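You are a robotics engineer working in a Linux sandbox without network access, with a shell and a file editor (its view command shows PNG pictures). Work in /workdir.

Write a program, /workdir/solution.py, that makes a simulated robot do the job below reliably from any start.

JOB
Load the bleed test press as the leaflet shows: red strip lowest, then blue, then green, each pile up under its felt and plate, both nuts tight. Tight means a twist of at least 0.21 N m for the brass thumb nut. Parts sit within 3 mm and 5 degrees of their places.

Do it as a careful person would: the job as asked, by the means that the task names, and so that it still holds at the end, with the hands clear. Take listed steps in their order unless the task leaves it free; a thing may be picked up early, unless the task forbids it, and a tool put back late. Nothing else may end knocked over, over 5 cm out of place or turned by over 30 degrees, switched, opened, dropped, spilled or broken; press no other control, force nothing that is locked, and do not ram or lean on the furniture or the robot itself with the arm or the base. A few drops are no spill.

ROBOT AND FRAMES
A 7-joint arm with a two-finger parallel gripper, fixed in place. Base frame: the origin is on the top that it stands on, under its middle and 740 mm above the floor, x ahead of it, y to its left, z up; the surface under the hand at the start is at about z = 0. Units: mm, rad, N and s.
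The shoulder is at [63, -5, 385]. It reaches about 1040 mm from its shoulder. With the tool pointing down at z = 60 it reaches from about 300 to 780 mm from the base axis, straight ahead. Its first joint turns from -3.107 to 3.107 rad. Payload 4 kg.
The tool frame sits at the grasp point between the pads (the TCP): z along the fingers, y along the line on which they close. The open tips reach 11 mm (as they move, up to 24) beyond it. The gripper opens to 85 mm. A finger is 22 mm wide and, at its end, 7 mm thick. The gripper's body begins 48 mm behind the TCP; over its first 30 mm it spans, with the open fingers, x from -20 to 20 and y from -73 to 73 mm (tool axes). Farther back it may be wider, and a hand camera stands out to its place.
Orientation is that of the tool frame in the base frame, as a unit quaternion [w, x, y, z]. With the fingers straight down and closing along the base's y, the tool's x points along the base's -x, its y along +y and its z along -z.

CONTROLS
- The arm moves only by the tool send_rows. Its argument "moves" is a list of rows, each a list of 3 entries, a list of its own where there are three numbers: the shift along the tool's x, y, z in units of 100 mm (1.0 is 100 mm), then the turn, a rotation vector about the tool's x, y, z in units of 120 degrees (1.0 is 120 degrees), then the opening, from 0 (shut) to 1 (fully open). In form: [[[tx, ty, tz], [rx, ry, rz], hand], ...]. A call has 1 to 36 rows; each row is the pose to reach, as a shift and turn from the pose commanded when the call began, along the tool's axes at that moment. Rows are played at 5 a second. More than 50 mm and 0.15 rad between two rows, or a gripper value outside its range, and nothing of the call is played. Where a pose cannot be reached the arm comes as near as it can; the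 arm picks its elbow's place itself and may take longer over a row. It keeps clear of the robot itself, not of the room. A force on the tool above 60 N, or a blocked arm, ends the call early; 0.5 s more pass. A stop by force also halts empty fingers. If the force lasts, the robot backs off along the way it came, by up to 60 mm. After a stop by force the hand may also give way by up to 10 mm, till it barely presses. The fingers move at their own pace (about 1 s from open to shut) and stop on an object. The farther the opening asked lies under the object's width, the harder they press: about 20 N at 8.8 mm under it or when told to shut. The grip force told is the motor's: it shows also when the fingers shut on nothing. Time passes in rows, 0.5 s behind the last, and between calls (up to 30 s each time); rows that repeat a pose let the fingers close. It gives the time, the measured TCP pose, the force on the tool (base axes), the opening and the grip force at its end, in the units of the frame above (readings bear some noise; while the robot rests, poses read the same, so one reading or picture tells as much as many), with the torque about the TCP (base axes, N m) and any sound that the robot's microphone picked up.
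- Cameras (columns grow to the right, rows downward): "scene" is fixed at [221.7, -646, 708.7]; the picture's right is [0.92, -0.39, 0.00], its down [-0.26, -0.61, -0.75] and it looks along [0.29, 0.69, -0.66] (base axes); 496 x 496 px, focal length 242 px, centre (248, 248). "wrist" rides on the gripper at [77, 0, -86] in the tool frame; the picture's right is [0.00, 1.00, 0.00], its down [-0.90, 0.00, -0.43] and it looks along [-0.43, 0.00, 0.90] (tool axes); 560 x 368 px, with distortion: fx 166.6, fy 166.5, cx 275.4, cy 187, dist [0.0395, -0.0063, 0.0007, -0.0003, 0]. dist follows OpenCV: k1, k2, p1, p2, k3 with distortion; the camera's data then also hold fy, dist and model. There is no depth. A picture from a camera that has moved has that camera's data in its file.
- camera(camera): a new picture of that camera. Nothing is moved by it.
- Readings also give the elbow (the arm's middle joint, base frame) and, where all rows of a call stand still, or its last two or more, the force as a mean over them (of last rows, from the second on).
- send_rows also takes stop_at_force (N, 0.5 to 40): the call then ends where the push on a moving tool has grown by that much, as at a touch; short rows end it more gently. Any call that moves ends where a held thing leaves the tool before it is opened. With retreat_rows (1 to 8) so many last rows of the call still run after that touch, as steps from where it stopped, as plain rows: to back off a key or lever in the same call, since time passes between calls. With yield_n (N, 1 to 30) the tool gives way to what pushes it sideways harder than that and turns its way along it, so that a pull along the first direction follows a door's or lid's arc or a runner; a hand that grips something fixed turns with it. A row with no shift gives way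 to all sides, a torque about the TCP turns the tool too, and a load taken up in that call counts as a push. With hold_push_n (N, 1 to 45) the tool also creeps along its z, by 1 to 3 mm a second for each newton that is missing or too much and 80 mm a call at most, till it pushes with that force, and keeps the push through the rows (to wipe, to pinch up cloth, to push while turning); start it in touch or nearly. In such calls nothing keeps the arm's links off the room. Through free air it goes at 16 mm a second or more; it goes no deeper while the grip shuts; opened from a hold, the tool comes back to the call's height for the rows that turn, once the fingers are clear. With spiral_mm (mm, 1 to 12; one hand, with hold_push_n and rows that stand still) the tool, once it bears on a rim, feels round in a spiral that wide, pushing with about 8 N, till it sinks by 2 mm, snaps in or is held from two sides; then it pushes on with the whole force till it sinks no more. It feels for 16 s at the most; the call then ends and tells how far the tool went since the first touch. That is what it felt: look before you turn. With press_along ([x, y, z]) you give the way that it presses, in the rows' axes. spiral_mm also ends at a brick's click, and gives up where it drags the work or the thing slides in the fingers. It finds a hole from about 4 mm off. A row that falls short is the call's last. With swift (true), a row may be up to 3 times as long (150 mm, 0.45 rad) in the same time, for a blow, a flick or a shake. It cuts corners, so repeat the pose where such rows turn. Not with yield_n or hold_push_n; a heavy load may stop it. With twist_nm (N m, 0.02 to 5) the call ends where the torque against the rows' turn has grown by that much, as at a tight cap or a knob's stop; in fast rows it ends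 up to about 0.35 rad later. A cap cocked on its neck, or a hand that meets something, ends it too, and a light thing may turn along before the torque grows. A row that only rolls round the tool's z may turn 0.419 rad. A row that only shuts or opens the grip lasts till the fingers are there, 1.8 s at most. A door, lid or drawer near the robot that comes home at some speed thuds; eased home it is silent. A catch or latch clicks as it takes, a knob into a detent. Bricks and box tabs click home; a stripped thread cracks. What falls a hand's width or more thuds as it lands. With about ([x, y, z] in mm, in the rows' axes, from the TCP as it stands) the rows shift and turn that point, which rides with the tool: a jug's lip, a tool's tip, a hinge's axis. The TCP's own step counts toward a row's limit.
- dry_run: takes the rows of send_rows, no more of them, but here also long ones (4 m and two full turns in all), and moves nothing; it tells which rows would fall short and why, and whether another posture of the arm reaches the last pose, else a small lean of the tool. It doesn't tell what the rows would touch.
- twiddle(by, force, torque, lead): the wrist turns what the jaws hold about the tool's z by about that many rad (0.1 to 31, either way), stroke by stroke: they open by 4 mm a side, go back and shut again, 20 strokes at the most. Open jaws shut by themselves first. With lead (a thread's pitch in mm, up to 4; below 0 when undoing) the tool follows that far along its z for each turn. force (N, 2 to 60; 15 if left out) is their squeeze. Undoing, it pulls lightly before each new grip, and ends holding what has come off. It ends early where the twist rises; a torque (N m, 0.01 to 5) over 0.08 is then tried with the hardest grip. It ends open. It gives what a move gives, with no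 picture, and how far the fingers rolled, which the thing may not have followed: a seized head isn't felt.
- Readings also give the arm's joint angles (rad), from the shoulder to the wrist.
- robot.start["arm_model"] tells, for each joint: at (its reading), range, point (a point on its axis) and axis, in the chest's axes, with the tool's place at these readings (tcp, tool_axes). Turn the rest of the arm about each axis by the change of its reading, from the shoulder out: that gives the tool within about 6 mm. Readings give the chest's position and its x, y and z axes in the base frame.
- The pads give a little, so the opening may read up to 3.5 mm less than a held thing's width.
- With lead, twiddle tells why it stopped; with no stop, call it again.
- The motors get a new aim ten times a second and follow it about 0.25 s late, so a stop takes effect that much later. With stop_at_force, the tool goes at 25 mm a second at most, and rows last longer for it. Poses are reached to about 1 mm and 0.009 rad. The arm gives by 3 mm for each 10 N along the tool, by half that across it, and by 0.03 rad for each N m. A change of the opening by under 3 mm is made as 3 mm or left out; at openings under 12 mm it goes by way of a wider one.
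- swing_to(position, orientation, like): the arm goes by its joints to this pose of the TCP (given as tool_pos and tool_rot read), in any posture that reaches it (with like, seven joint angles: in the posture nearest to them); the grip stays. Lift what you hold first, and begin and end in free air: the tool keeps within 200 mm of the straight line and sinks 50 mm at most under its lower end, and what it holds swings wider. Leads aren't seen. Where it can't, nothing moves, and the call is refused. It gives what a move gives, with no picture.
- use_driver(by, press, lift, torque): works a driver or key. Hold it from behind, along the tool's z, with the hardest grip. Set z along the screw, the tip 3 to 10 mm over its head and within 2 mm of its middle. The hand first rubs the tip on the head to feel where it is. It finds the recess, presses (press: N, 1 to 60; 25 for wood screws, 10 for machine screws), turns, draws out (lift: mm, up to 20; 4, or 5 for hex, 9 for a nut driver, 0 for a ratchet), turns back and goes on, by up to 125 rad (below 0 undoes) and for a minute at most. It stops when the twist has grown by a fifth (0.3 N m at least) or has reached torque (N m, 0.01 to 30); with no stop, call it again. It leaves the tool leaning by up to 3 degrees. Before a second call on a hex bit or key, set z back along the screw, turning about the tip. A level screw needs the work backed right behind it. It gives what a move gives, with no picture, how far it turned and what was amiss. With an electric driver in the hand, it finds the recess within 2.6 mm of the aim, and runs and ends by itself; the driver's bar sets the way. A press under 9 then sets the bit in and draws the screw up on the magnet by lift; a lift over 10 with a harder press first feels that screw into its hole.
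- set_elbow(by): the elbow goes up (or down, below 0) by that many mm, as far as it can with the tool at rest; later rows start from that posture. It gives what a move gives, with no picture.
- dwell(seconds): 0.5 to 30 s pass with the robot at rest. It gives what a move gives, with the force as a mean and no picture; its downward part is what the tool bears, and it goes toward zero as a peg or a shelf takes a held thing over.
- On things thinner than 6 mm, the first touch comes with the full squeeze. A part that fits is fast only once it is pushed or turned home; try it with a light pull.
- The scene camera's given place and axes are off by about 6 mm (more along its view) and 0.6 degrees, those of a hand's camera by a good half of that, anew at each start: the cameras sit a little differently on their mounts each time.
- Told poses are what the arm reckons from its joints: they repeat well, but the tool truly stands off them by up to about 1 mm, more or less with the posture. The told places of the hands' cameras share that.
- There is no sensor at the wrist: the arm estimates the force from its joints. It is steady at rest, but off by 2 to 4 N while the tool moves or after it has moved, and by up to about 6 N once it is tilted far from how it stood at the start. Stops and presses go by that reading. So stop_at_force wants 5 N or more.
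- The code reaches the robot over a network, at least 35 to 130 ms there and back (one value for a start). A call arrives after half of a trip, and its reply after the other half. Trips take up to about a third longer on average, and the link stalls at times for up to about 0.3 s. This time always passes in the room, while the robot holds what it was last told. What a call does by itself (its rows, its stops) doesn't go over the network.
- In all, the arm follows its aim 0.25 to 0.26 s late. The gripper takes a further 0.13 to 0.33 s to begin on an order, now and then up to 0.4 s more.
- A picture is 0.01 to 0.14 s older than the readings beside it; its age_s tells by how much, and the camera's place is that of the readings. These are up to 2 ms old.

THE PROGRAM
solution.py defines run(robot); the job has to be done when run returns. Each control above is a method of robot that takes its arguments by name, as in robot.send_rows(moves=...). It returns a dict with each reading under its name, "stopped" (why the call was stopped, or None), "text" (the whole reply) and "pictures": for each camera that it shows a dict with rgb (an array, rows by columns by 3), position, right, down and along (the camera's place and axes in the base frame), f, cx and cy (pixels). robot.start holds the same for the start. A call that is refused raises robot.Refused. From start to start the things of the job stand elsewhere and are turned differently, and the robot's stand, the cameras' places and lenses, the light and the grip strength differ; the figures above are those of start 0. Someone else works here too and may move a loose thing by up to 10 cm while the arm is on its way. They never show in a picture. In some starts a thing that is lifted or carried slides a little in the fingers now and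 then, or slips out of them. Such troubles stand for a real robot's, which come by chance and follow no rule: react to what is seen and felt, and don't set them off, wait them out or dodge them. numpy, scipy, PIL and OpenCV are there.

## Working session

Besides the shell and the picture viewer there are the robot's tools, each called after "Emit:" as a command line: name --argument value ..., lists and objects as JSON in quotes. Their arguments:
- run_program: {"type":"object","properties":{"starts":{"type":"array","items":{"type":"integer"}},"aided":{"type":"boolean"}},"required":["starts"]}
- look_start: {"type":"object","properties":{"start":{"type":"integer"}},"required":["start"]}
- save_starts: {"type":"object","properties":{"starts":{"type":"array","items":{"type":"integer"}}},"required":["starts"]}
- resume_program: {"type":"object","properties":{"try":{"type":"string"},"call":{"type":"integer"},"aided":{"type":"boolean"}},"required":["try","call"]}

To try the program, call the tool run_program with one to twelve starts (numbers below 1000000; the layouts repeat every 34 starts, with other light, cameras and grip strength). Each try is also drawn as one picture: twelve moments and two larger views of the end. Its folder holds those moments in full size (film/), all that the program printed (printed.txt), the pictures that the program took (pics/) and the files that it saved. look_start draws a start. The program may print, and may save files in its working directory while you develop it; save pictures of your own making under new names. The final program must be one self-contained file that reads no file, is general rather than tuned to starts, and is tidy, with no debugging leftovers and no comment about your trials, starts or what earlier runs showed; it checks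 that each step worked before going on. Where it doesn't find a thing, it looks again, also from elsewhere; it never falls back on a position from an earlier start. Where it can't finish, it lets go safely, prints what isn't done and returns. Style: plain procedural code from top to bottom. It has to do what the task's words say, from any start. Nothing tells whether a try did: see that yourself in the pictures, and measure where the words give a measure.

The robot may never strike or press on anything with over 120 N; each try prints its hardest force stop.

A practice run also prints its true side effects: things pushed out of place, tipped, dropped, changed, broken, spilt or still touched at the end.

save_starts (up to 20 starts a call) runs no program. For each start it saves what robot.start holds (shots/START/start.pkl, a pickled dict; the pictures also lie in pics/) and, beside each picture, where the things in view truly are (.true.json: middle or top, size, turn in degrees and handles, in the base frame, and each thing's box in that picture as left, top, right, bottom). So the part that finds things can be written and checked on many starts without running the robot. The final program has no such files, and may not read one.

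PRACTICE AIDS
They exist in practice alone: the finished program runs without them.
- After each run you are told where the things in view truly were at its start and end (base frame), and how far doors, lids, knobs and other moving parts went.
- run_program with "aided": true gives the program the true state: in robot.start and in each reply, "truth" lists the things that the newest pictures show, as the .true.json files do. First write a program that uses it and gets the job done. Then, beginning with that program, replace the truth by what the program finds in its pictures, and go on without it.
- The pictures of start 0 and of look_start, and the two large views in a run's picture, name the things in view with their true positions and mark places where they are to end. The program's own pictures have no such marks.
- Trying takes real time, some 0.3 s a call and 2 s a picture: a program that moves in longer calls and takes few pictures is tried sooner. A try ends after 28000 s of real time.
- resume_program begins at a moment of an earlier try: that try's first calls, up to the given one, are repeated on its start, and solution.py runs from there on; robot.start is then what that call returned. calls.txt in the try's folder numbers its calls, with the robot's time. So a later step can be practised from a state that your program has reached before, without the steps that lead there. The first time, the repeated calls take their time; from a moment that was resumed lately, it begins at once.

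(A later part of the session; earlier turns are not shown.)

Emit:
run_program --starts '[100,101,102,103,104,105,106,107,108,109,110,111]'

```text
start 100: the program ran to its end; ended at 1251 s after 753 calls; force stops 0; side effects: none; picture: runs/032_start100/film.png
truly, at the start (base frame, mm): red carpet strip middle [638.0, 199.0, 23.0], turned 25.0 degrees; white felt pad middle [783.0, 180.0, 19.0], turned 25.0 degrees; clear press plate middle [199.0, 123.0, 20.0], turned -4.0 degrees; blue carpet strip middle [605.0, 270.0, 23.0], turned 25.0 degrees; white felt pad middle [750.0, 251.0, 19.0], turned 25.0 degrees; clear press plate middle [206.0, 213.0, 20.0], turned -4.0 degrees; green carpet strip middle [670.0, 128.0, 23.0], turned 25.0 degrees; white felt pad middle [718.0, 322.0, 19.0], turned 25.0 degrees; clear press plate middle [213.0, 303.0, 20.0], turned -4.0 degrees; blue pressure bar middle [387.0, 364.0, 13.0], turned -29.0 degrees; brass thumb nut middle [336.0, 119.0, 8.0], turned -62.0 degrees; brass thumb nut middle [411.0, 73.0, 8.0], turned -85.0 degrees; strip holder middle [628.0, -310.0, 33.0], turned -90.0 degrees; strip holder middle [686.0, -310.0, 33.0], turned -90.0 degrees; strip holder middle [744.0, -310.0, 33.0], turned -90.0 degrees; blue fade strip middle [628.0, -415.0, 56.0], turned -90.0 degrees
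truly, at the end (base frame, mm): red carpet strip middle [430.0, 249.0, 23.0], turned 0.0 degrees; white felt pad middle [431.0, 250.0, 51.0], turned 0.0 degrees; clear press plate middle [431.0, 249.0, 75.0], turned 0.0 degrees; blue carpet strip middle [431.0, 249.0, 43.0], turned 0.0 degrees; clear press plate middle [431.0, 249.0, 55.0], turned 0.0 degrees; green carpet strip middle [432.0, 248.0, 63.0], turned 0.0 degrees; clear press plate middle [430.0, 249.0, 35.0], turned 0.0 degrees; blue pressure bar middle [430.0, 250.0, 91.0], turned 0.0 degrees; brass thumb nut middle [488.0, 249.0, 95.0], turned 179.0 degrees; brass thumb nut middle [372.0, 249.0, 95.0], turned -148.0 degrees; bleed test press middle [430.0, 249.0, 55.0], turned 0.0 degrees; plate board middle [206.0, 213.0, 9.0], turned -4.0 degrees; leaflet middle [382.0, 540.0, 133.0], turned -1.0 degrees; specimen board middle [694.0, 225.0, 9.0], turned 25.0 degrees
The press is loaded and both nuts are tight.
t=1250 bar@593

start 101: the program ran to its end; ended at 1100 s after 625 calls; force stops 0; side effects: none; picture: runs/032_start101/film.png
truly, at the start (base frame, mm): red carpet strip middle [631.0, 204.0, 23.0], turned -19.0 degrees; white felt pad middle [723.0, 90.0, 19.0], turned -19.0 degrees; clear press plate middle [250.0, 131.0, 20.0], turned 2.0 degrees; blue carpet strip middle [656.0, 278.0, 23.0], turned -19.0 degrees; white felt pad middle [748.0, 164.0, 19.0], turned -19.0 degrees; clear press plate middle [246.0, 221.0, 20.0], turned 2.0 degrees; green carpet strip middle [606.0, 130.0, 23.0], turned -19.0 degrees; white felt pad middle [773.0, 238.0, 19.0], turned -19.0 degrees; clear press plate middle [242.0, 311.0, 20.0], turned 2.0 degrees; blue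 pressure bar middle [512.0, 384.0, 13.0], turned -165.0 degrees; brass thumb nut middle [403.0, 68.0, 8.0], turned -73.0 degrees; brass thumb nut middle [420.0, 149.0, 8.0], turned -42.0 degrees; leaflet middle [459.0, 548.0, 133.0], turned 3.0 degrees; plate board middle [246.0, 221.0, 9.0], turned 2.0 degrees; bleed test press middle [430.0, 250.0, 55.0], turned 0.0 degrees
truly, at the end (base frame, mm): red carpet strip middle [430.0, 249.0, 23.0], turned 0.0 degrees; clear press plate middle [430.0, 250.0, 75.0], turned 0.0 degrees; blue carpet strip middle [430.0, 249.0, 43.0], turned 0.0 degrees; clear press plate middle [430.0, 251.0, 35.0], turned 0.0 degrees; green carpet strip middle [429.0, 251.0, 63.0], turned 0.0 degrees; clear press plate middle [430.0, 250.0, 55.0], turned 0.0 degrees; blue pressure bar middle [429.0, 251.0, 91.0], turned 180.0 degrees; brass thumb nut middle [372.0, 250.0, 95.0], turned -144.0 degrees; brass thumb nut middle [488.0, 250.0, 95.0], turned -145.0 degrees; bleed test press middle [430.0, 250.0, 55.0], turned 0.0 degrees; plate board middle [246.0, 221.0, 9.0], turned 2.0 degrees; leaflet middle [459.0, 548.0, 133.0], turned 3.0 degrees; specimen board middle [689.0, 184.0, 9.0], turned -19.0 degrees
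The press is loaded and both nuts are tight.
t=1099

start 102: the program ran to its end; ended at 1053 s after 611 calls; force stops 0; side effects: none; picture: runs/032_start102/film.png
truly, at the start (base frame, mm): red carpet strip middle [624.0, 146.0, 23.0], turned -11.0 degrees; white felt pad middle [731.0, 46.0, 19.0], turned -11.0 degrees; clear press plate middle [220.0, 160.0, 20.0], turned 21.0 degrees; blue carpet strip middle [639.0, 223.0, 23.0], turned -11.0 degrees; white felt pad middle [746.0, 123.0, 19.0], turned -11.0 degrees; clear press plate middle [188.0, 244.0, 20.0], turned 21.0 degrees; green carpet strip middle [610.0, 70.0, 23.0], turned -11.0 degrees; white felt pad middle [761.0, 200.0, 19.0], turned -11.0 degrees; clear press plate middle [156.0, 328.0, 20.0], turned 21.0 degrees; blue pressure bar middle [398.0, 330.0, 13.0], turned -9.0 degrees; brass thumb nut middle [350.0, 113.0, 8.0], turned 126.0 degrees; brass thumb nut middle [351.0, -50.0, 8.0], turned 64.0 degrees; leaflet middle [473.0, 505.0, 133.0], turned 3.0 degrees; plate board middle [188.0, 244.0, 9.0], turned 21.0 degrees; bleed test press middle [430.0, 200.0, 55.0], turned 0.0 degrees
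truly, at the end (base frame, mm): red carpet strip middle [429.0, 199.0, 23.0], turned 0.0 degrees; white felt pad middle [430.0, 200.0, 31.0], turned 0.0 degrees; clear press plate middle [429.0, 201.0, 75.0], turned 0.0 degrees; blue carpet strip middle [429.0, 200.0, 43.0], turned 0.0 degrees; white felt pad middle [429.0, 199.0, 51.0], turned 0.0 degrees; clear press plate middle [429.0, 200.0, 55.0], turned 0.0 degrees; green carpet strip middle [429.0, 200.0, 63.0], turned 0.0 degrees; white felt pad middle [430.0, 200.0, 71.0], turned 0.0 degrees; clear press plate middle [429.0, 200.0, 35.0], turned 0.0 degrees; blue pressure bar middle [429.0, 199.0, 91.0], turned 0.0 degrees; brass thumb nut middle [372.0, 200.0, 95.0], turned 29.0 degrees; brass thumb nut middle [488.0, 200.0, 95.0], turned -11.0 degrees; bleed test press middle [430.0, 200.0, 55.0], turned 0.0 degrees; plate board middle [188.0, 244.0, 9.0], turned 21.0 degrees; leaflet middle [473.0, 505.0, 133.0], turned 3.0 degrees; specimen board middle [685.0, 135.0, 9.0], turned -11.0 degrees
The press is loaded and both nuts are tight.
t=1053

start 103: the program ran to its end; ended at 1121 s after 617 calls; force stops 0; side effects: none; picture: runs/032_start103/film.png
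truly, at the start (base frame, mm): red carpet strip middle [555.0, 307.0, 23.0], turned -6.0 degrees; white felt pad middle [670.0, 217.0, 19.0], turned -6.0 degrees; clear press plate middle [169.0, 204.0, 20.0], turned 0.0 degrees; blue carpet strip middle [563.0, 385.0, 23.0], turned -6.0 degrees; white felt pad middle [678.0, 294.0, 19.0], turned -6.0 degrees; clear press plate middle [168.0, 294.0, 20.0], turned 0.0 degrees; green carpet strip middle [547.0, 230.0, 23.0], turned -6.0 degrees; white felt pad middle [686.0, 372.0, 19.0], turned -6.0 degrees; clear press plate middle [168.0, 384.0, 20.0], turned 0.0 degrees; blue pressure bar middle [342.0, 367.0, 13.0], turned -17.0 degrees; brass thumb nut middle [483.0, -11.0, 8.0], turned -37.0 degrees; brass thumb nut middle [288.0, 101.0, 8.0], turned -80.0 degrees; bleed test press middle [380.0, 250.0, 55.0], turned 0.0 degrees; specimen board middle [616.0, 301.0, 9.0], turned -6.0 degrees; leaflet middle [411.0, 548.0, 133.0], turned -3.0 degrees; plate board middle [168.0, 294.0, 9.0], turned 0.0 degrees
truly, at the end (base frame, mm): red carpet strip middle [379.0, 250.0, 23.0], turned 1.0 degrees; clear press plate middle [381.0, 250.0, 75.0], turned 0.0 degrees; blue carpet strip middle [380.0, 250.0, 43.0], turned 0.0 degrees; clear press plate middle [380.0, 250.0, 35.0], turned 1.0 degrees; green carpet strip middle [380.0, 250.0, 63.0], turned 0.0 degrees; clear press plate middle [379.0, 250.0, 55.0], turned 0.0 degrees; blue pressure bar middle [380.0, 250.0, 90.0], turned 0.0 degrees; brass thumb nut middle [438.0, 250.0, 95.0], turned -110.0 degrees; brass thumb nut middle [322.0, 249.0, 95.0], turned 178.0 degrees; bleed test press middle [380.0, 249.0, 55.0], turned 0.0 degrees; plate board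 middle [168.0, 294.0, 9.0], turned 0.0 degrees; leaflet middle [411.0, 548.0, 133.0], turned -3.0 degrees; specimen board middle [616.0, 301.0, 9.0], turned -6.0 degrees
The press is loaded and both nuts are tight.
t=1121 red strip@129

start 104: the program ran to its end; ended at 1163 s after 620 calls; force stops 0; side effects: none; picture: runs/032_start104/film.png
truly, at the start (base frame, mm): red carpet strip middle [631.0, 215.0, 23.0], turned -25.0 degrees; white felt pad middle [711.0, 93.0, 19.0], turned -25.0 degrees; clear press plate middle [176.0, 155.0, 20.0], turned -3.0 degrees; blue carpet strip middle [663.0, 286.0, 23.0], turned -25.0 degrees; white felt pad middle [743.0, 163.0, 19.0], turned -25.0 degrees; clear press plate middle [181.0, 245.0, 20.0], turned -3.0 degrees; green carpet strip middle [598.0, 144.0, 23.0], turned -25.0 degrees; white felt pad middle [776.0, 234.0, 19.0], turned -25.0 degrees; clear press plate middle [186.0, 335.0, 20.0], turned -3.0 degrees; blue pressure bar middle [423.0, 386.0, 13.0], turned 169.0 degrees; brass thumb nut middle [301.0, 238.0, 8.0], turned 87.0 degrees; brass thumb nut middle [346.0, 127.0, 8.0], turned 167.0 degrees; bleed test press middle [430.0, 250.0, 55.0], turned 0.0 degrees; leaflet middle [347.0, 555.0, 133.0], turned 5.0 degrees; plate board middle [181.0, 245.0, 9.0], turned -3.0 degrees; specimen board middle [687.0, 189.0, 9.0], turned -25.0 degrees
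truly, at the end (base frame, mm): red carpet strip middle [430.0, 249.0, 23.0], turned 0.0 degrees; white felt pad middle [430.0, 250.0, 31.0], turned 0.0 degrees; clear press plate middle [430.0, 250.0, 75.0], turned 0.0 degrees; blue carpet strip middle [430.0, 249.0, 43.0], turned 0.0 degrees; white felt pad middle [430.0, 249.0, 51.0], turned 0.0 degrees; clear press plate middle [429.0, 250.0, 55.0], turned 0.0 degrees; green carpet strip middle [430.0, 249.0, 63.0], turned 0.0 degrees; clear press plate middle [429.0, 250.0, 35.0], turned 0.0 degrees; blue pressure bar middle [431.0, 249.0, 90.0], turned -180.0 degrees; brass thumb nut middle [372.0, 250.0, 95.0], turned 41.0 degrees; brass thumb nut middle [488.0, 250.0, 95.0], turned 45.0 degrees; bleed test press middle [430.0, 250.0, 55.0], turned 0.0 degrees; plate board middle [181.0, 245.0, 9.0], turned -3.0 degrees; leaflet middle [347.0, 555.0, 133.0], turned 5.0 degrees; specimen board middle [687.0, 189.0, 9.0], turned -25.0 degrees
The press is loaded and both nuts are tight.
t=1163

start 105: the program ran to its end; ended at 1060 s after 621 calls; force stops 0; side effects: none; picture: runs/032_start105/film.png
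truly, at the start (base frame, mm): red carpet strip middle [626.0, 109.0, 23.0], turned 3.0 degrees; white felt pad middle [754.0, 38.0, 19.0], turned 3.0 degrees; clear press plate middle [201.0, 20.0, 20.0], turned 5.0 degrees; blue carpet strip middle [622.0, 187.0, 23.0], turned 3.0 degrees; white felt pad middle [750.0, 115.0, 19.0], turned 3.0 degrees; clear press plate middle [194.0, 110.0, 20.0], turned 5.0 degrees; green carpet strip middle [630.0, 31.0, 23.0], turned 3.0 degrees; white felt pad middle [746.0, 193.0, 19.0], turned 3.0 degrees; clear press plate middle [187.0, 200.0, 20.0], turned 5.0 degrees; blue pressure bar middle [424.0, 274.0, 13.0], turned -147.0 degrees; brass thumb nut middle [323.0, 15.0, 8.0], turned -2.0 degrees; brass thumb nut middle [393.0, 56.0, 8.0], turned 7.0 degrees; bleed test press middle [430.0, 150.0, 55.0], turned 0.0 degrees; specimen board middle [688.0, 112.0, 9.0], turned 3.0 degrees; leaflet middle [443.0, 455.0, 133.0], turned -1.0 degrees; plate board middle [194.0, 110.0, 9.0], turned 5.0 degrees
truly, at the end (base frame, mm): clear press plate middle [430.0, 150.0, 75.0], turned 0.0 degrees; white felt pad middle [429.0, 150.0, 51.0], turned 0.0 degrees; clear press plate middle [431.0, 150.0, 55.0], turned 0.0 degrees; clear press plate middle [430.0, 150.0, 35.0], turned 0.0 degrees; blue pressure bar middle [429.0, 150.0, 91.0], turned 180.0 degrees; brass thumb nut middle [372.0, 150.0, 95.0], turned -66.0 degrees; brass thumb nut middle [488.0, 150.0, 95.0], turned -11.0 degrees; bleed test press middle [430.0, 150.0, 55.0], turned 0.0 degrees; plate board middle [194.0, 110.0, 9.0], turned 5.0 degrees; leaflet middle [443.0, 455.0, 133.0], turned -1.0 degrees; specimen board middle [688.0, 112.0, 9.0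], turned 3.0 degrees
The press is loaded and both nuts are tight.
t=1059

start 106: the program ran to its end; ended at 1047 s after 603 calls; force stops 0; side effects: none; picture: runs/032_start106/film.png
truly, at the start (base frame, mm): red carpet strip middle [220.0, 623.0, 23.0], turned 102.0 degrees; white felt pad middle [270.0, 761.0, 19.0], turned 102.0 degrees; clear press plate middle [328.0, 169.0, 20.0], turned 67.0 degrees; blue carpet strip middle [144.0, 607.0, 23.0], turned 102.0 degrees; white felt pad middle [194.0, 745.0, 19.0], turned 102.0 degrees; clear press plate middle [245.0, 203.0, 20.0], turned 67.0 degrees; green carpet strip middle [296.0, 640.0, 23.0], turned 102.0 degrees; white felt pad middle [118.0, 728.0, 19.0], turned 102.0 degrees; clear press plate middle [162.0, 238.0, 20.0], turned 67.0 degrees; blue pressure bar middle [34.0, 596.0, 13.0], turned -95.0 degrees; brass thumb nut middle [118.0, 367.0, 8.0], turned 177.0 degrees; brass thumb nut middle [104.0, 496.0, 8.0], turned -83.0 degrees; bleed test press middle [200.0, 430.0, 55.0], turned 90.0 degrees; plate board middle [245.0, 203.0, 9.0], turned 67.0 degrees
truly, at the end (base frame, mm): clear press plate middle [201.0, 430.0, 35.0], turned 90.0 degrees; blue carpet strip middle [200.0, 431.0, 43.0], turned 90.0 degrees; clear press plate middle [200.0, 430.0, 55.0], turned 90.0 degrees; green carpet strip middle [200.0, 430.0, 63.0], turned 90.0 degrees; clear press plate middle [199.0, 429.0, 75.0], turned 90.0 degrees; blue pressure bar middle [200.0, 429.0, 91.0], turned -90.0 degrees; brass thumb nut middle [200.0, 372.0, 96.0], turned 61.0 degrees; brass thumb nut middle [200.0, 488.0, 95.0], turned 178.0 degrees; bleed test press middle [200.0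, 430.0, 55.0], turned 90.0 degrees; plate board middle [245.0, 203.0, 9.0], turned 67.0 degrees; leaflet middle [-114.0, 471.0, 133.0], turned 92.0 degrees; specimen board middle [207.0, 684.0, 9.0], turned 102.0 degrees
The press is loaded and both nuts are tight.
t=1046

start 107: the program ran to its end; ended at 1125 s after 646 calls; force stops 0; side effects: none; picture: runs/032_start107/film.png
truly, at the start (base frame, mm): red carpet strip middle [550.0, 311.0, 23.0], turned 50.0 degrees; white felt pad middle [689.0, 356.0, 19.0], turned 50.0 degrees; clear press plate middle [323.0, -19.0, 20.0], turned 43.0 degrees; blue carpet strip middle [490.0, 361.0, 23.0], turned 50.0 degrees; white felt pad middle [629.0, 406.0, 19.0], turned 50.0 degrees; clear press plate middle [261.0, 46.0, 20.0], turned 43.0 degrees; green carpet strip middle [610.0, 261.0, 23.0], turned 50.0 degrees; white felt pad middle [569.0, 456.0, 19.0], turned 50.0 degrees; clear press plate middle [200.0, 112.0, 20.0], turned 43.0 degrees; blue pressure bar middle [690.0, 80.0, 13.0], turned -34.0 degrees; brass thumb nut middle [415.0, -51.0, 8.0], turned 148.0 degrees; brass thumb nut middle [501.0, 9.0, 8.0], turned -18.0 degrees; leaflet middle [263.0, 432.0, 133.0], turned 45.0 degrees; bleed test press middle [445.0, 163.0, 55.0], turned 45.0 degrees; plate board middle [261.0, 46.0, 9.0], turned 43.0 degrees; specimen board middle [590.0, 358.0, 9.0], turned 50.0 degrees
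truly, at the end (base frame, mm): clear press plate middle [445.0, 162.0, 35.0], turned 45.0 degrees; clear press plate middle [446.0, 163.0, 55.0], turned 45.0 degrees; green carpet strip middle [445.0, 163.0, 63.0], turned 45.0 degrees; clear press plate middle [445.0, 163.0, 75.0], turned 45.0 degrees; blue pressure bar middle [446.0, 163.0, 90.0], turned 45.0 degrees; brass thumb nut middle [405.0, 121.0, 95.0], turned 132.0 degrees; brass thumb nut middle [486.0, 204.0, 95.0], turned -53.0 degrees; bleed test press middle [445.0, 162.0, 55.0], turned 45.0 degrees; plate board middle [261.0, 46.0, 9.0], turned 43.0 degrees; leaflet middle [263.0, 432.0, 133.0], turned 45.0 degrees; specimen board middle [590.0, 358.0, 9.0], turned 50.0 degrees
The press is loaded and both nuts are tight.
t=1124 bar@477

start 108: the program ran to its end; ended at 1143 s after 646 calls; force stops 0; side effects: none; picture: runs/032_start108/film.png
truly, at the start (base frame, mm): red carpet strip middle [638.0, -66.0, 23.0], turned -9.0 degrees; white felt pad middle [748.0, -162.0, 19.0], turned -9.0 degrees; clear press plate middle [185.0, -236.0, 20.0], turned -6.0 degrees; blue carpet strip middle [650.0, 11.0, 23.0], turned -9.0 degrees; white felt pad middle [760.0, -85.0, 19.0], turned -9.0 degrees; clear press plate middle [194.0, -146.0, 20.0], turned -6.0 degrees; green carpet strip middle [626.0, -143.0, 23.0], turned -9.0 degrees; white felt pad middle [773.0, -8.0, 19.0], turned -9.0 degrees; clear press plate middle [204.0, -57.0, 20.0], turned -6.0 degrees; blue pressure bar middle [394.0, 25.0, 13.0], turned -14.0 degrees; brass thumb nut middle [578.0, -349.0, 8.0], turned 74.0 degrees; brass thumb nut middle [422.0, -340.0, 8.0], turned -156.0 degrees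; leaflet middle [464.0, 198.0, 133.0], turned -6.0 degrees
truly, at the end (base frame, mm): red carpet strip middle [430.0, -100.0, 23.0], turned 0.0 degrees; clear press plate middle [429.0, -100.0, 35.0], turned -1.0 degrees; blue carpet strip middle [430.0, -101.0, 43.0], turned 0.0 degrees; clear press plate middle [430.0, -100.0, 55.0], turned 0.0 degrees; green carpet strip middle [430.0, -101.0, 63.0], turned 0.0 degrees; clear press plate middle [429.0, -100.0, 75.0], turned 0.0 degrees; blue pressure bar middle [429.0, -101.0, 91.0], turned 0.0 degrees; brass thumb nut middle [488.0, -101.0, 95.0], turned 46.0 degrees; brass thumb nut middle [372.0, -100.0, 95.0], turned 161.0 degrees; bleed test press middle [430.0, -101.0, 55.0], turned 0.0 degrees; plate board middle [194.0, -146.0, 9.0], turned -6.0 degrees; leaflet middle [464.0, 198.0, 133.0], turned -6.0 degrees; specimen board middle [699.0, -75.0, 9.0], turned -9.0 degrees
The press is loaded and both nuts are tight.
t=1142 nut@517

start 109: the program ran to its end; ended at 1159 s after 651 calls; force stops 0; side effects: none; picture: runs/032_start109/film.png
truly, at the start (base frame, mm): red carpet strip middle [642.0, 143.0, 23.0], turned 16.0 degrees; white felt pad middle [782.0, 102.0, 19.0], turned 16.0 degrees; clear press plate middle [206.0, 140.0, 20.0], turned 12.0 degrees; blue carpet strip middle [620.0, 218.0, 23.0], turned 16.0 degrees; white felt pad middle [761.0, 177.0, 19.0], turned 16.0 degrees; clear press plate middle [187.0, 228.0, 20.0], turned 12.0 degrees; green carpet strip middle [663.0, 68.0, 23.0], turned 16.0 degrees; white felt pad middle [740.0, 252.0, 19.0], turned 16.0 degrees; clear press plate middle [168.0, 316.0, 20.0], turned 12.0 degrees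; blue pressure bar middle [447.0, 340.0, 13.0], turned 16.0 degrees; brass thumb nut middle [469.0, 65.0, 8.0], turned -96.0 degrees; brass thumb nut middle [350.0, 24.0, 8.0], turned 170.0 degrees; specimen board middle [701.0, 160.0, 9.0], turned 16.0 degrees; bleed test press middle [430.0, 200.0, 55.0], turned 0.0 degrees; strip holder middle [628.0, -360.0, 33.0], turned -90.0 degrees; strip holder middle [686.0, -360.0, 33.0], turned -90.0 degrees
truly, at the end (base frame, mm): clear press plate middle [430.0, 200.0, 75.0], turned 0.0 degrees; blue carpet strip middle [430.0, 200.0, 43.0], turned 0.0 degrees; clear press plate middle [429.0, 200.0, 55.0], turned 0.0 degrees; clear press plate middle [429.0, 200.0, 35.0], turned 1.0 degrees; blue pressure bar middle [430.0, 200.0, 90.0], turned 0.0 degrees; brass thumb nut middle [372.0, 200.0, 95.0], turned 174.0 degrees; brass thumb nut middle [488.0, 200.0, 95.0], turned 84.0 degrees; bleed test press middle [430.0, 200.0, 55.0], turned 0.0 degrees; plate board middle [187.0, 228.0, 9.0], turned 12.0 degrees; leaflet middle [470.0, 510.0, 133.0], turned 2.0 degrees; specimen board middle [701.0, 160.0, 9.0], turned 16.0 degrees
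The press is loaded and both nuts are tight.
t=1159 nut@563

start 110: the program ran to its end; ended at 1170 s after 659 calls; force stops 0; side effects: none; picture: runs/032_start110/film.png
truly, at the start (base frame, mm): red carpet strip middle [306.0, 340.0, 23.0], turned -154.0 degrees; white felt pad middle [160.0, 357.0, 19.0], turned -154.0 degrees; clear press plate middle [778.0, 425.0, 20.0], turned 160.0 degrees; blue carpet strip middle [340.0, 270.0, 23.0], turned -154.0 degrees; white felt pad middle [194.0, 286.0, 19.0], turned -154.0 degrees; clear press plate middle [747.0, 340.0, 20.0], turned 160.0 degrees; green carpet strip middle [272.0, 411.0, 23.0], turned -154.0 degrees; white felt pad middle [228.0, 216.0, 19.0], turned -154.0 degrees; clear press plate middle [715.0, 256.0, 20.0], turned 160.0 degrees; blue pressure bar middle [509.0, 106.0, 13.0], turned 153.0 degrees; brass thumb nut middle [573.0, 481.0, 8.0], turned -44.0 degrees; brass thumb nut middle [465.0, 413.0, 8.0], turned 176.0 degrees; bleed test press middle [520.0, 250.0, 55.0], turned -180.0 degrees; leaflet middle [563.0, -66.0, 133.0], turned 179.0 degrees; specimen board middle [250.0, 313.0, 9.0], turned -154.0 degrees
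truly, at the end (base frame, mm): red carpet strip middle [520.0, 250.0, 23.0], turned 180.0 degrees; clear press plate middle [520.0, 251.0, 75.0], turned 180.0 degrees; blue carpet strip middle [520.0, 250.0, 43.0], turned -180.0 degrees; clear press plate middle [520.0, 250.0, 55.0], turned 180.0 degrees; green carpet strip middle [521.0, 251.0, 63.0], turned -180.0 degrees; clear press plate middle [519.0, 250.0, 35.0], turned -180.0 degrees; blue pressure bar middle [520.0, 251.0, 91.0], turned -180.0 degrees; brass thumb nut middle [462.0, 250.0, 96.0], turned -129.0 degrees; brass thumb nut middle [578.0, 250.0, 95.0], turned 26.0 degrees; bleed test press middle [520.0, 250.0, 55.0], turned -180.0 degrees; specimen board middle [250.0, 313.0, 9.0], turned -154.0 degrees; leaflet middle [563.0, -66.0, 133.0], turned 179.0 degrees; plate board middle [747.0, 340.0, 9.0], turned 160.0 degrees
The press is loaded and both nuts are tight.
t=1169 blue strip@256

start 111: the program ran to its end; ended at 1221 s after 622 calls; force stops 0; side effects: none; picture: runs/032_start111/film.png
truly, at the start (base frame, mm): red carpet strip middle [641.0, 175.0, 23.0], turned 8.0 degrees; white felt pad middle [775.0, 116.0, 19.0], turned 8.0 degrees; clear press plate middle [207.0, 40.0, 20.0], turned -7.0 degrees; blue carpet strip middle [630.0, 252.0, 23.0], turned 8.0 degrees; white felt pad middle [764.0, 193.0, 19.0], turned 8.0 degrees; clear press plate middle [219.0, 129.0, 20.0], turned -7.0 degrees; green carpet strip middle [652.0, 98.0, 23.0], turned 8.0 degrees; white felt pad middle [753.0, 270.0, 19.0], turned 8.0 degrees; clear press plate middle [230.0, 218.0, 20.0], turned -7.0 degrees; blue pressure bar middle [405.0, 264.0, 13.0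], turned 2.0 degrees; brass thumb nut middle [610.0, -94.0, 8.0], turned -30.0 degrees; brass thumb nut middle [440.0, 26.0, 8.0], turned -108.0 degrees; bleed test press middle [430.0, 150.0, 55.0], turned 0.0 degrees; plate board middle [219.0, 129.0, 9.0], turned -7.0 degrees; leaflet middle [489.0, 425.0, 133.0], turned -1.0 degrees; specimen board middle [703.0, 184.0, 9.0], turned 8.0 degrees
truly, at the end (base frame, mm): red carpet strip middle [430.0, 149.0, 23.0], turned 0.0 degrees; clear press plate middle [429.0, 150.0, 75.0], turned 0.0 degrees; blue carpet strip middle [430.0, 150.0, 43.0], turned 0.0 degrees; clear press plate middle [430.0, 150.0, 55.0], turned 0.0 degrees; green carpet strip middle [430.0, 149.0, 63.0], turned 0.0 degrees; white felt pad middle [430.0, 150.0, 51.0], turned 0.0 degrees; clear press plate middle [430.0, 150.0, 35.0], turned 0.0 degrees; blue pressure bar middle [431.0, 150.0, 91.0], turned 0.0 degrees; brass thumb nut middle [372.0, 150.0, 95.0], turned -99.0 degrees; brass thumb nut middle [488.0, 150.0, 95.0], turned -177.0 degrees; bleed test press middle [430.0, 150.0, 55.0], turned 0.0 degrees; plate board middle [219.0, 129.0, 9.0], turned -7.0 degrees; leaflet middle [489.0, 425.0, 133.0], turned -1.0 degrees; specimen board middle [703.0, 184.0, 9.0], turned 8.0 degrees
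The press is loaded and both nuts are tight.
t=1220
```

```bash
cd /workdir; cp solution.py good_032_dev.py; grep -h LOWERED runs/032*/log.txt | awk '{k=$(NF-2)" "$(NF-1); v[k]=v[k]" "$NF} END{for(k in v) print k":"v[k]}'; grep -h "fit locate nut" runs/032*/log.txt | awk '{print $NF}' | paste - - | sort -k2 | head -8; grep -c . runs/032*/log.txt; grep -h "ASKEW\|TOP\|WORK\|PUT.*False\|PICK.*False" runs/032*/log.txt
```

```text
bar True: 2.4 0.5 0.4 1.2 -0.2 1.1 0.3 0.7 0.9 0.6 1.3 0.3
nut True: -2.1 0.1 0.2 0.4 1.3 0.8 0.7 0.6 0.3 0.5 1.5 1.2 0.6 0.4 1.2 0.4 0.8 0.9 0.6 0.8 1.2 1.1 1.4 1.2
plate True: 1.0 0.7 3.6 0.2 0.5 -0.7 1.0 0.6 0.2 3.8 1.3 1.0 1.5 0.7 1.0 0.4 0.6 0.1 1.3 1.0 -0.1 0.2 1.5 1.1 0.8 1.2 1.1 0.5 0.7 1.4 1.2 1.5 0.1 1.4 1.1 1.0
plate False: 22.3 23.3
m0.88	m0.72
m0.67	m0.75
m0.72	m0.75
m0.81	m0.78
m0.81	m0.78
m0.67	m0.81
m0.72	m0.81
m0.72	m0.81
runs/032_start100/log.txt:270
runs/032_start101/log.txt:207
runs/032_start102/log.txt:208
runs/032_start103/log.txt:220
runs/032_start104/log.txt:215
runs/032_start105/log.txt:212
runs/032_start106/log.txt:207
runs/032_start107/log.txt:228
runs/032_start108/log.txt:220
runs/032_start109/log.txt:220
runs/032_start110/log.txt:238
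runs/032_start111/log.txt:224
 297.2   STOP stopped in row 12: the force on the tool changed by as much  (431.7 248.9 90.7 y-0.3 t4.4) F [-1.8, 2.5, 2.8] T 0.05 op 55.9  ['feel_to', 'work_down']
 299.4   STOP stopped in row 4: the force on the tool changed by as much a (431.7 248.9 90.6 y-0.3 t4.2) F [-0.9, 1.2, 2.1] T -0.1 op 55.9  ['feel_to', 'work_down']
 304.3   STOP stopped in row 3: the force on the tool changed by as much a (431.9 248.9 90.7 y-0.3 t4.7) F [-1.3, 1.1, 1.5] T -0.02 op 55.9  ['feel_to', 'work_down']
 306.4   STOP stopped in row 4: the force on the tool changed by as much a (431.9 249.0 90.4 y-0.3 t4.6) F [-0.6, 0.2, 0.4] T 0.11 op 55.9  ['feel_to', 'work_down']
 311.6   STOP stopped in row 4: the force on the tool changed by as much a (430.7 248.6 90.4 y-0.3 t4.5) F [-1.8, 4.1, 0.7] T 0.13 op 55.9  ['feel_to', 'work_down']
 313.7   STOP stopped in row 4: the force on the tool changed by as much a (431.3 248.8 90.3 y-0.3 t4.6) F [-1.9, 1.5, 3.4] T -0.09 op 55.9  ['feel_to', 'work_down']
 318.8   STOP stopped in row 3: the force on the tool changed by as much a (432.0 249.2 90.6 y-0.6 t4.5) F [-2.6, -0.4, 1.3] T -0.06 op 55.9  ['feel_to', 'work_down']
 320.9   STOP stopped in row 4: the force on the tool changed by as much a (431.9 249.7 90.3 y-0.6 t4.5) F [-2.4, -0.6, 0.5] T -0.02 op 55.9  ['feel_to', 'work_down']
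 326.1   STOP stopped in row 4: the force on the tool changed by as much a (431.9 248.8 90.7 y-0.3 t4.2) F [-1.6, 0.7, 1.2] T 0.0 op 55.9  ['feel_to', 'work_down']
 328.2   STOP stopped in row 4: the force on the tool changed by as much a (431.8 248.9 90.5 y-0.2 t4.5) F [-0.8, 0.2, 1.7] T 0.13 op 55.9  ['feel_to', 'work_down']
 328.2 WORK 60.0 None
 344.2   STOP stopped in row 11: the force on the tool changed by as much  (431.7 248.9 91.2 y-0.3 t3.7) F [-1.1, 0.3, 2.3] T -0.08 op 55.9  ['feel_to', 'work_down']
 346.4   STOP stopped in row 4: the force on the tool changed by as much a (431.8 248.8 90.6 y-0.2 t4.0) F [-1.5, -0.4, 4.0] T 0.03 op 55.9  ['feel_to', 'work_down']
 351.6   STOP stopped in row 4: the force on the tool changed by as much a (432.0 248.9 90.4 y-0.3 t3.9) F [-1.5, 0.8, 0.3] T -0.08 op 55.9  ['feel_to', 'work_down']
 353.7   STOP stopped in row 4: the force on the tool changed by as much a (431.9 248.8 90.4 y-0.3 t3.9) F [-2.7, 0.8, 2.0] T 0.05 op 55.9  ['feel_to', 'work_down']
 358.9   STOP stopped in row 4: the force on the tool changed by as much a (431.6 249.0 90.5 y-0.4 t3.9) F [-2.8, 2.6, 0.5] T 0.15 op 55.9  ['feel_to', 'work_down']
 361.0   STOP stopped in row 4: the force on the tool changed by as much a (431.7 248.8 90.3 y-0.4 t3.8) F [-2.9, 3.3, 1.1] T 0.05 op 55.9  ['feel_to', 'work_down']
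 366.1   STOP stopped in row 4: the force on the tool changed by as much a (431.8 248.8 90.3 y-0.7 t3.9) F [-2.6, 0.8, 1.9] T -0.01 op 55.9  ['feel_to', 'work_down']
 368.2   STOP stopped in row 4: the force on the tool changed by as much a (431.9 249.1 90.5 y-0.7 t3.9) F [-1.4, 0.4, 1.4] T -0.07 op 55.9  ['feel_to', 'work_down']
 373.3   STOP stopped in row 4: the force on the tool changed by as much a (432.0 248.6 90.2 y-0.3 t3.8) F [-1.5, 0.4, 0.3] T -0.03 op 55.9  ['feel_to', 'work_down']
 375.4   STOP stopped in row 4: the force on the tool changed by as much a (431.7 248.6 90.3 y-0.5 t3.8) F [-0.9, -0.1, -0.8] T -0.11 op 55.9  ['feel_to', 'work_down']
 375.4 WORK 60.0 None
 387.8   STOP stopped in row 13: the force on the tool changed by as much  (431.4 248.4 121.7 y-0.3 t2.6) F [-2.4, 1.8, -0.7] T 0.04 op 55.9  ['feel_to', 'work_down']
 393.4   STOP stopped in row 11: the force on the tool changed by as much  (431.4 248.7 91.5 y-0.5 t2.6) F [-1.0, 2.0, 2.0] T 0.0 op 55.9  ['feel_to', 'work_down']
 395.6   STOP stopped in row 4: the force on the tool changed by as much a (432.0 248.7 90.3 y-0.3 t3.0) F [-1.5, 2.6, 2.2] T -0.05 op 55.9  ['feel_to', 'work_down']
 400.7   STOP stopped in row 3: the force on the tool changed by as much a (431.7 248.6 90.2 y-0.5 t2.9) F [-0.7, 1.3, 3.0] T -0.04 op 55.9  ['feel_to', 'work_down']
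 402.8   STOP stopped in row 4: the force on the tool changed by as much a (431.8 248.6 90.3 y-0.5 t2.9) F [-1.0, 1.8, 1.8] T 0.02 op 55.9  ['feel_to', 'work_down']
 407.8   STOP stopped in row 3: the force on the tool changed by as much a (431.4 248.8 90.4 y-0.3 t2.8) F [-2.0, 3.6, 0.9] T 0.04 op 55.9  ['feel_to', 'work_down']
 410.0   STOP stopped in row 4: the force on the tool changed by as much a (431.8 248.6 90.3 y-0.3 t2.8) F [-2.1, 2.6, 1.8] T -0.06 op 55.9  ['feel_to', 'work_down']
 415.2   STOP stopped in row 4: the force on the tool changed by as much a (431.7 248.8 90.2 y-0.3 t2.9) F [-1.8, 0.9, 1.7] T 0.06 op 55.9  ['feel_to', 'work_down']
 417.9 WORK 60.0 [0. 1.]
 531.2   STOP stopped in row 10: the force on the tool changed by as much  (438.3 248.8 92.0 y-0.4 t19.9) F [-3.0, 2.7, 2.4] T -0.01 op 55.9  ['feel_to', 'work_down']
 534.3   STOP stopped in row 3: the force on the tool changed by as much a (438.5 248.8 91.9 y-0.5 t20.1) F [-3.7, 4.3, 1.2] T 0.15 op 55.9  ['lower_onto_posts', 'g']
 553.8   STOP stopped in row 8: the held thing left the tool; the commande (388.3 364.5 168.2 y-28.8 t0.1) F [-1.9, -0.1, 1.8] T -0.01 op 0.0  ['take', 'g']
 554.6 PICK bar False op 0.0 grip 25.1 
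 664.2   STOP stopped in row 15: the force on the tool changed by as much  (487.3 249.2 136.5 y-0.2 t1.1) F [-1.5, -0.4, 2.4] T 0.08 op 27.1  ['feel_to', 'work_down']
 481.0   STOP stopped in row 7: the force on the tool changed by as much a (488.1 200.0 121.6 y0.1 t1.0) F [2.5, -0.8, 4.8] T -0.08 op 27.6  ['lower_onto_posts', 'g']
 517.9   STOP stopped in row 9: the force on the tool changed by as much a (371.6 199.9 121.4 y0.0 t0.3) F [0.2, -2.0, -1.6] T -0.1 op 27.6  ['lower_onto_posts', 'g']
 104.7   STOP stopped in row 7: the held thing left the tool; the commande (378.9 249.5 106.7 y-0.1 t0.6) F [0.8, 0.4, 0.1] T 0.35 op 30.4  ['feel_to', 'lower_between_posts']
 104.7 PUT red strip False
 209.2   STOP stopped in row 11: the force on the tool changed by as much  (379.8 250.2 89.4 y0.5 t0.2) F [1.6, -0.4, 1.1] T 0.15 op 56.2  ['feel_to', 'work_down']
 215.7   STOP stopped in row 7: the force on the tool changed by as much a (380.5 250.2 49.1 y0.3 t0.2) F [3.4, 0.9, 1.4] T 0.17 op 56.2  ['lower_onto_posts', 'g']
 525.9   STOP stopped in row 10: the force on the tool changed by as much  (438.2 249.7 121.2 y-0.2 t1.4) F [2.1, 0.6, 0.7] T 0.25 op 27.7  ['lower_onto_posts', 'g']
 558.6   STOP stopped in row 10: the force on the tool changed by as much  (323.8 249.4 121.9 y0.1 t2.8) F [1.3, 0.1, -0.3] T 0.08 op 27.3  ['lower_onto_posts', 'g']
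 303.0   STOP stopped in row 13: the force on the tool changed by as much  (429.6 249.4 88.9 y-0.2 t1.5) F [1.0, -0.3, 0.2] T 0.18 op 56.0  ['feel_to', 'work_down']
 485.2   STOP stopped in row 9: the force on the tool changed by as much a (487.6 249.6 121.3 y-0.1 t0.7) F [1.2, 0.4, -0.2] T 0.29 op 27.2  ['lower_onto_posts', 'g']
 300.2   STOP stopped in row 12: the force on the tool changed by as much  (436.2 148.6 91.0 y-0.1 t19.7) F [-0.2, 1.1, -1.1] T 0.15 op 56.1  ['feel_to', 'work_down']
 302.2   STOP stopped in row 4: the force on the tool changed by as much a (437.2 148.2 91.3 y0.0 t19.7) F [-1.5, 0.8, -0.4] T 0.04 op 56.1  ['feel_to', 'work_down']
 307.8 WORK 59.99999999999999 [1. 0.]
 485.8   STOP stopped in row 9: the force on the tool changed by as much a (487.0 149.1 121.7 y-0.2 t0.9) F [0.9, -0.7, 0.0] T 0.09 op 27.7  ['lower_onto_posts', 'g']
 516.5   STOP stopped in row 10: the force on the tool changed by as much  (371.2 149.8 121.3 y-0.2 t0.6) F [-0.3, 1.3, -0.3] T 0.14 op 28.1  ['lower_onto_posts', 'g']
 406.4   STOP stopped in row 3: the force on the tool changed by as much a (199.9 431.6 86.1 y90.0 t3.9) F [-0.4, 0.0, 2.2] T 0.06 op 56.1  ['lower_onto_posts', 'g']
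 289.1   STOP stopped in row 10: the force on the tool changed by as much  (449.6 166.4 124.8 y45.4 t13.3) F [-0.2, 1.4, -2.1] T -0.01 op 56.0  ['feel_to', 'work_down']
 401.4   STOP stopped in row 13: the force on the tool changed by as much  (451.0 166.9 125.5 y44.9 t16.4) F [-1.3, 0.7, -1.1] T 0.09 op 56.0  ['feel_to', 'work_down']
 404.3   STOP stopped in row 8: the force on the tool changed by as much a (450.1 167.1 125.6 y44.8 t16.5) F [-1.6, 1.3, -0.2] T 0.03 op 56.0  ['feel_to', 'work_down']
 410.0   STOP stopped in row 7: the force on the tool changed by as much a (451.2 168.8 125.5 y45.0 t16.6) F [0.2, 1.6, 1.3] T 0.02 op 56.0  ['feel_to', 'work_down']
 412.8   STOP stopped in row 7: the force on the tool changed by as much a (450.9 168.4 125.5 y45.0 t16.6) F [-0.8, 2.0, 1.1] T 0.18 op 56.0  ['feel_to', 'work_down']
 419.6 WORK 103.0 [-1.6 -0. ]
 436.1 PICK bar False op 30.0 grip 0.0 
 553.5   STOP stopped in row 10: the force on the tool changed by as much  (486.5 203.8 121.5 y45.2 t0.7) F [0.9, 3.1, 1.3] T -0.02 op 27.2  ['lower_onto_posts', 'g']
 585.0   STOP stopped in row 10: the force on the tool changed by as much  (404.3 120.9 122.2 y44.6 t0.6) F [-0.1, 1.6, 0.6] T 0.07 op 28.1  ['lower_onto_posts', 'g']
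 459.5   STOP stopped in row 7: the held thing left the tool; the commande (577.8 -348.2 132.4 y-29.7 t0.5) F [-3.1, 0.5, -1.0] T -0.02 op 18.4  ['take', 'g']
 460.3 PICK nut False op 18.4 grip 0.0 
 547.8   STOP stopped in row 10: the force on the tool changed by as much  (488.0 -101.0 121.8 y-0.3 t0.6) F [-1.7, 3.3, 1.2] T 0.04 op 27.6  ['lower_onto_posts', 'g']
 581.5   STOP stopped in row 10: the force on the tool changed by as much  (371.2 -100.2 121.8 y-0.3 t1.1) F [0.3, 1.2, -0.2] T 0.06 op 27.6  ['lower_onto_posts', 'g']
 487.8   STOP stopped in row 8: the force on the tool changed by as much a (487.9 200.1 122.1 y0.0 t1.3) F [-0.2, -0.3, 0.1] T 0.0 op 27.2  ['lower_onto_posts', 'g']
 507.1   STOP stopped in row 6: the held thing left the tool; the commande (469.4 64.8 104.1 y0.1 t0.3) F [-0.7, 0.8, -1.5] T -0.06 op 18.5  ['take', 'g']
 508.1 PICK nut False op 18.5 grip 0.0 
 592.9   STOP stopped in row 9: the force on the tool changed by as much a (371.5 199.9 121.6 y0.1 t0.7) F [-1.5, -0.8, 0.5] T -0.05 op 26.8  ['lower_onto_posts', 'g']
 231.4 ASKEW blue strip
 564.1   STOP stopped in row 7: the force on the tool changed by as much a (578.0 250.8 121.5 y0.1 t0.8) F [0.1, -0.7, -0.6] T -0.29 op 27.7  ['lower_onto_posts', 'g']
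 599.6   STOP stopped in row 10: the force on the tool changed by as much  (461.4 250.9 121.8 y-0.0 t1.4) F [1.1, 0.4, 0.8] T 0.05 op 26.7  ['lower_onto_posts', 'g']
 409.9   STOP stopped in row 10: the force on the tool changed by as much  (436.8 149.2 90.9 y-0.1 t20.2) F [0.8, -0.6, 2.9] T 0.01 op 55.9  ['feel_to', 'work_down']
 473.9   STOP stopped in row 9: the force on the tool changed by as much a (487.1 149.4 121.7 y-0.3 t1.0) F [0.6, -0.2, 2.5] T 0.08 op 27.1  ['lower_onto_posts', 'g']
 509.1   STOP stopped in row 7: the force on the tool changed by as much a (370.9 149.6 121.6 y-0.1 t1.2) F [0.8, -0.9, 2.1] T -0.01 op 28.1  ['lower_onto_posts', 'g']
```

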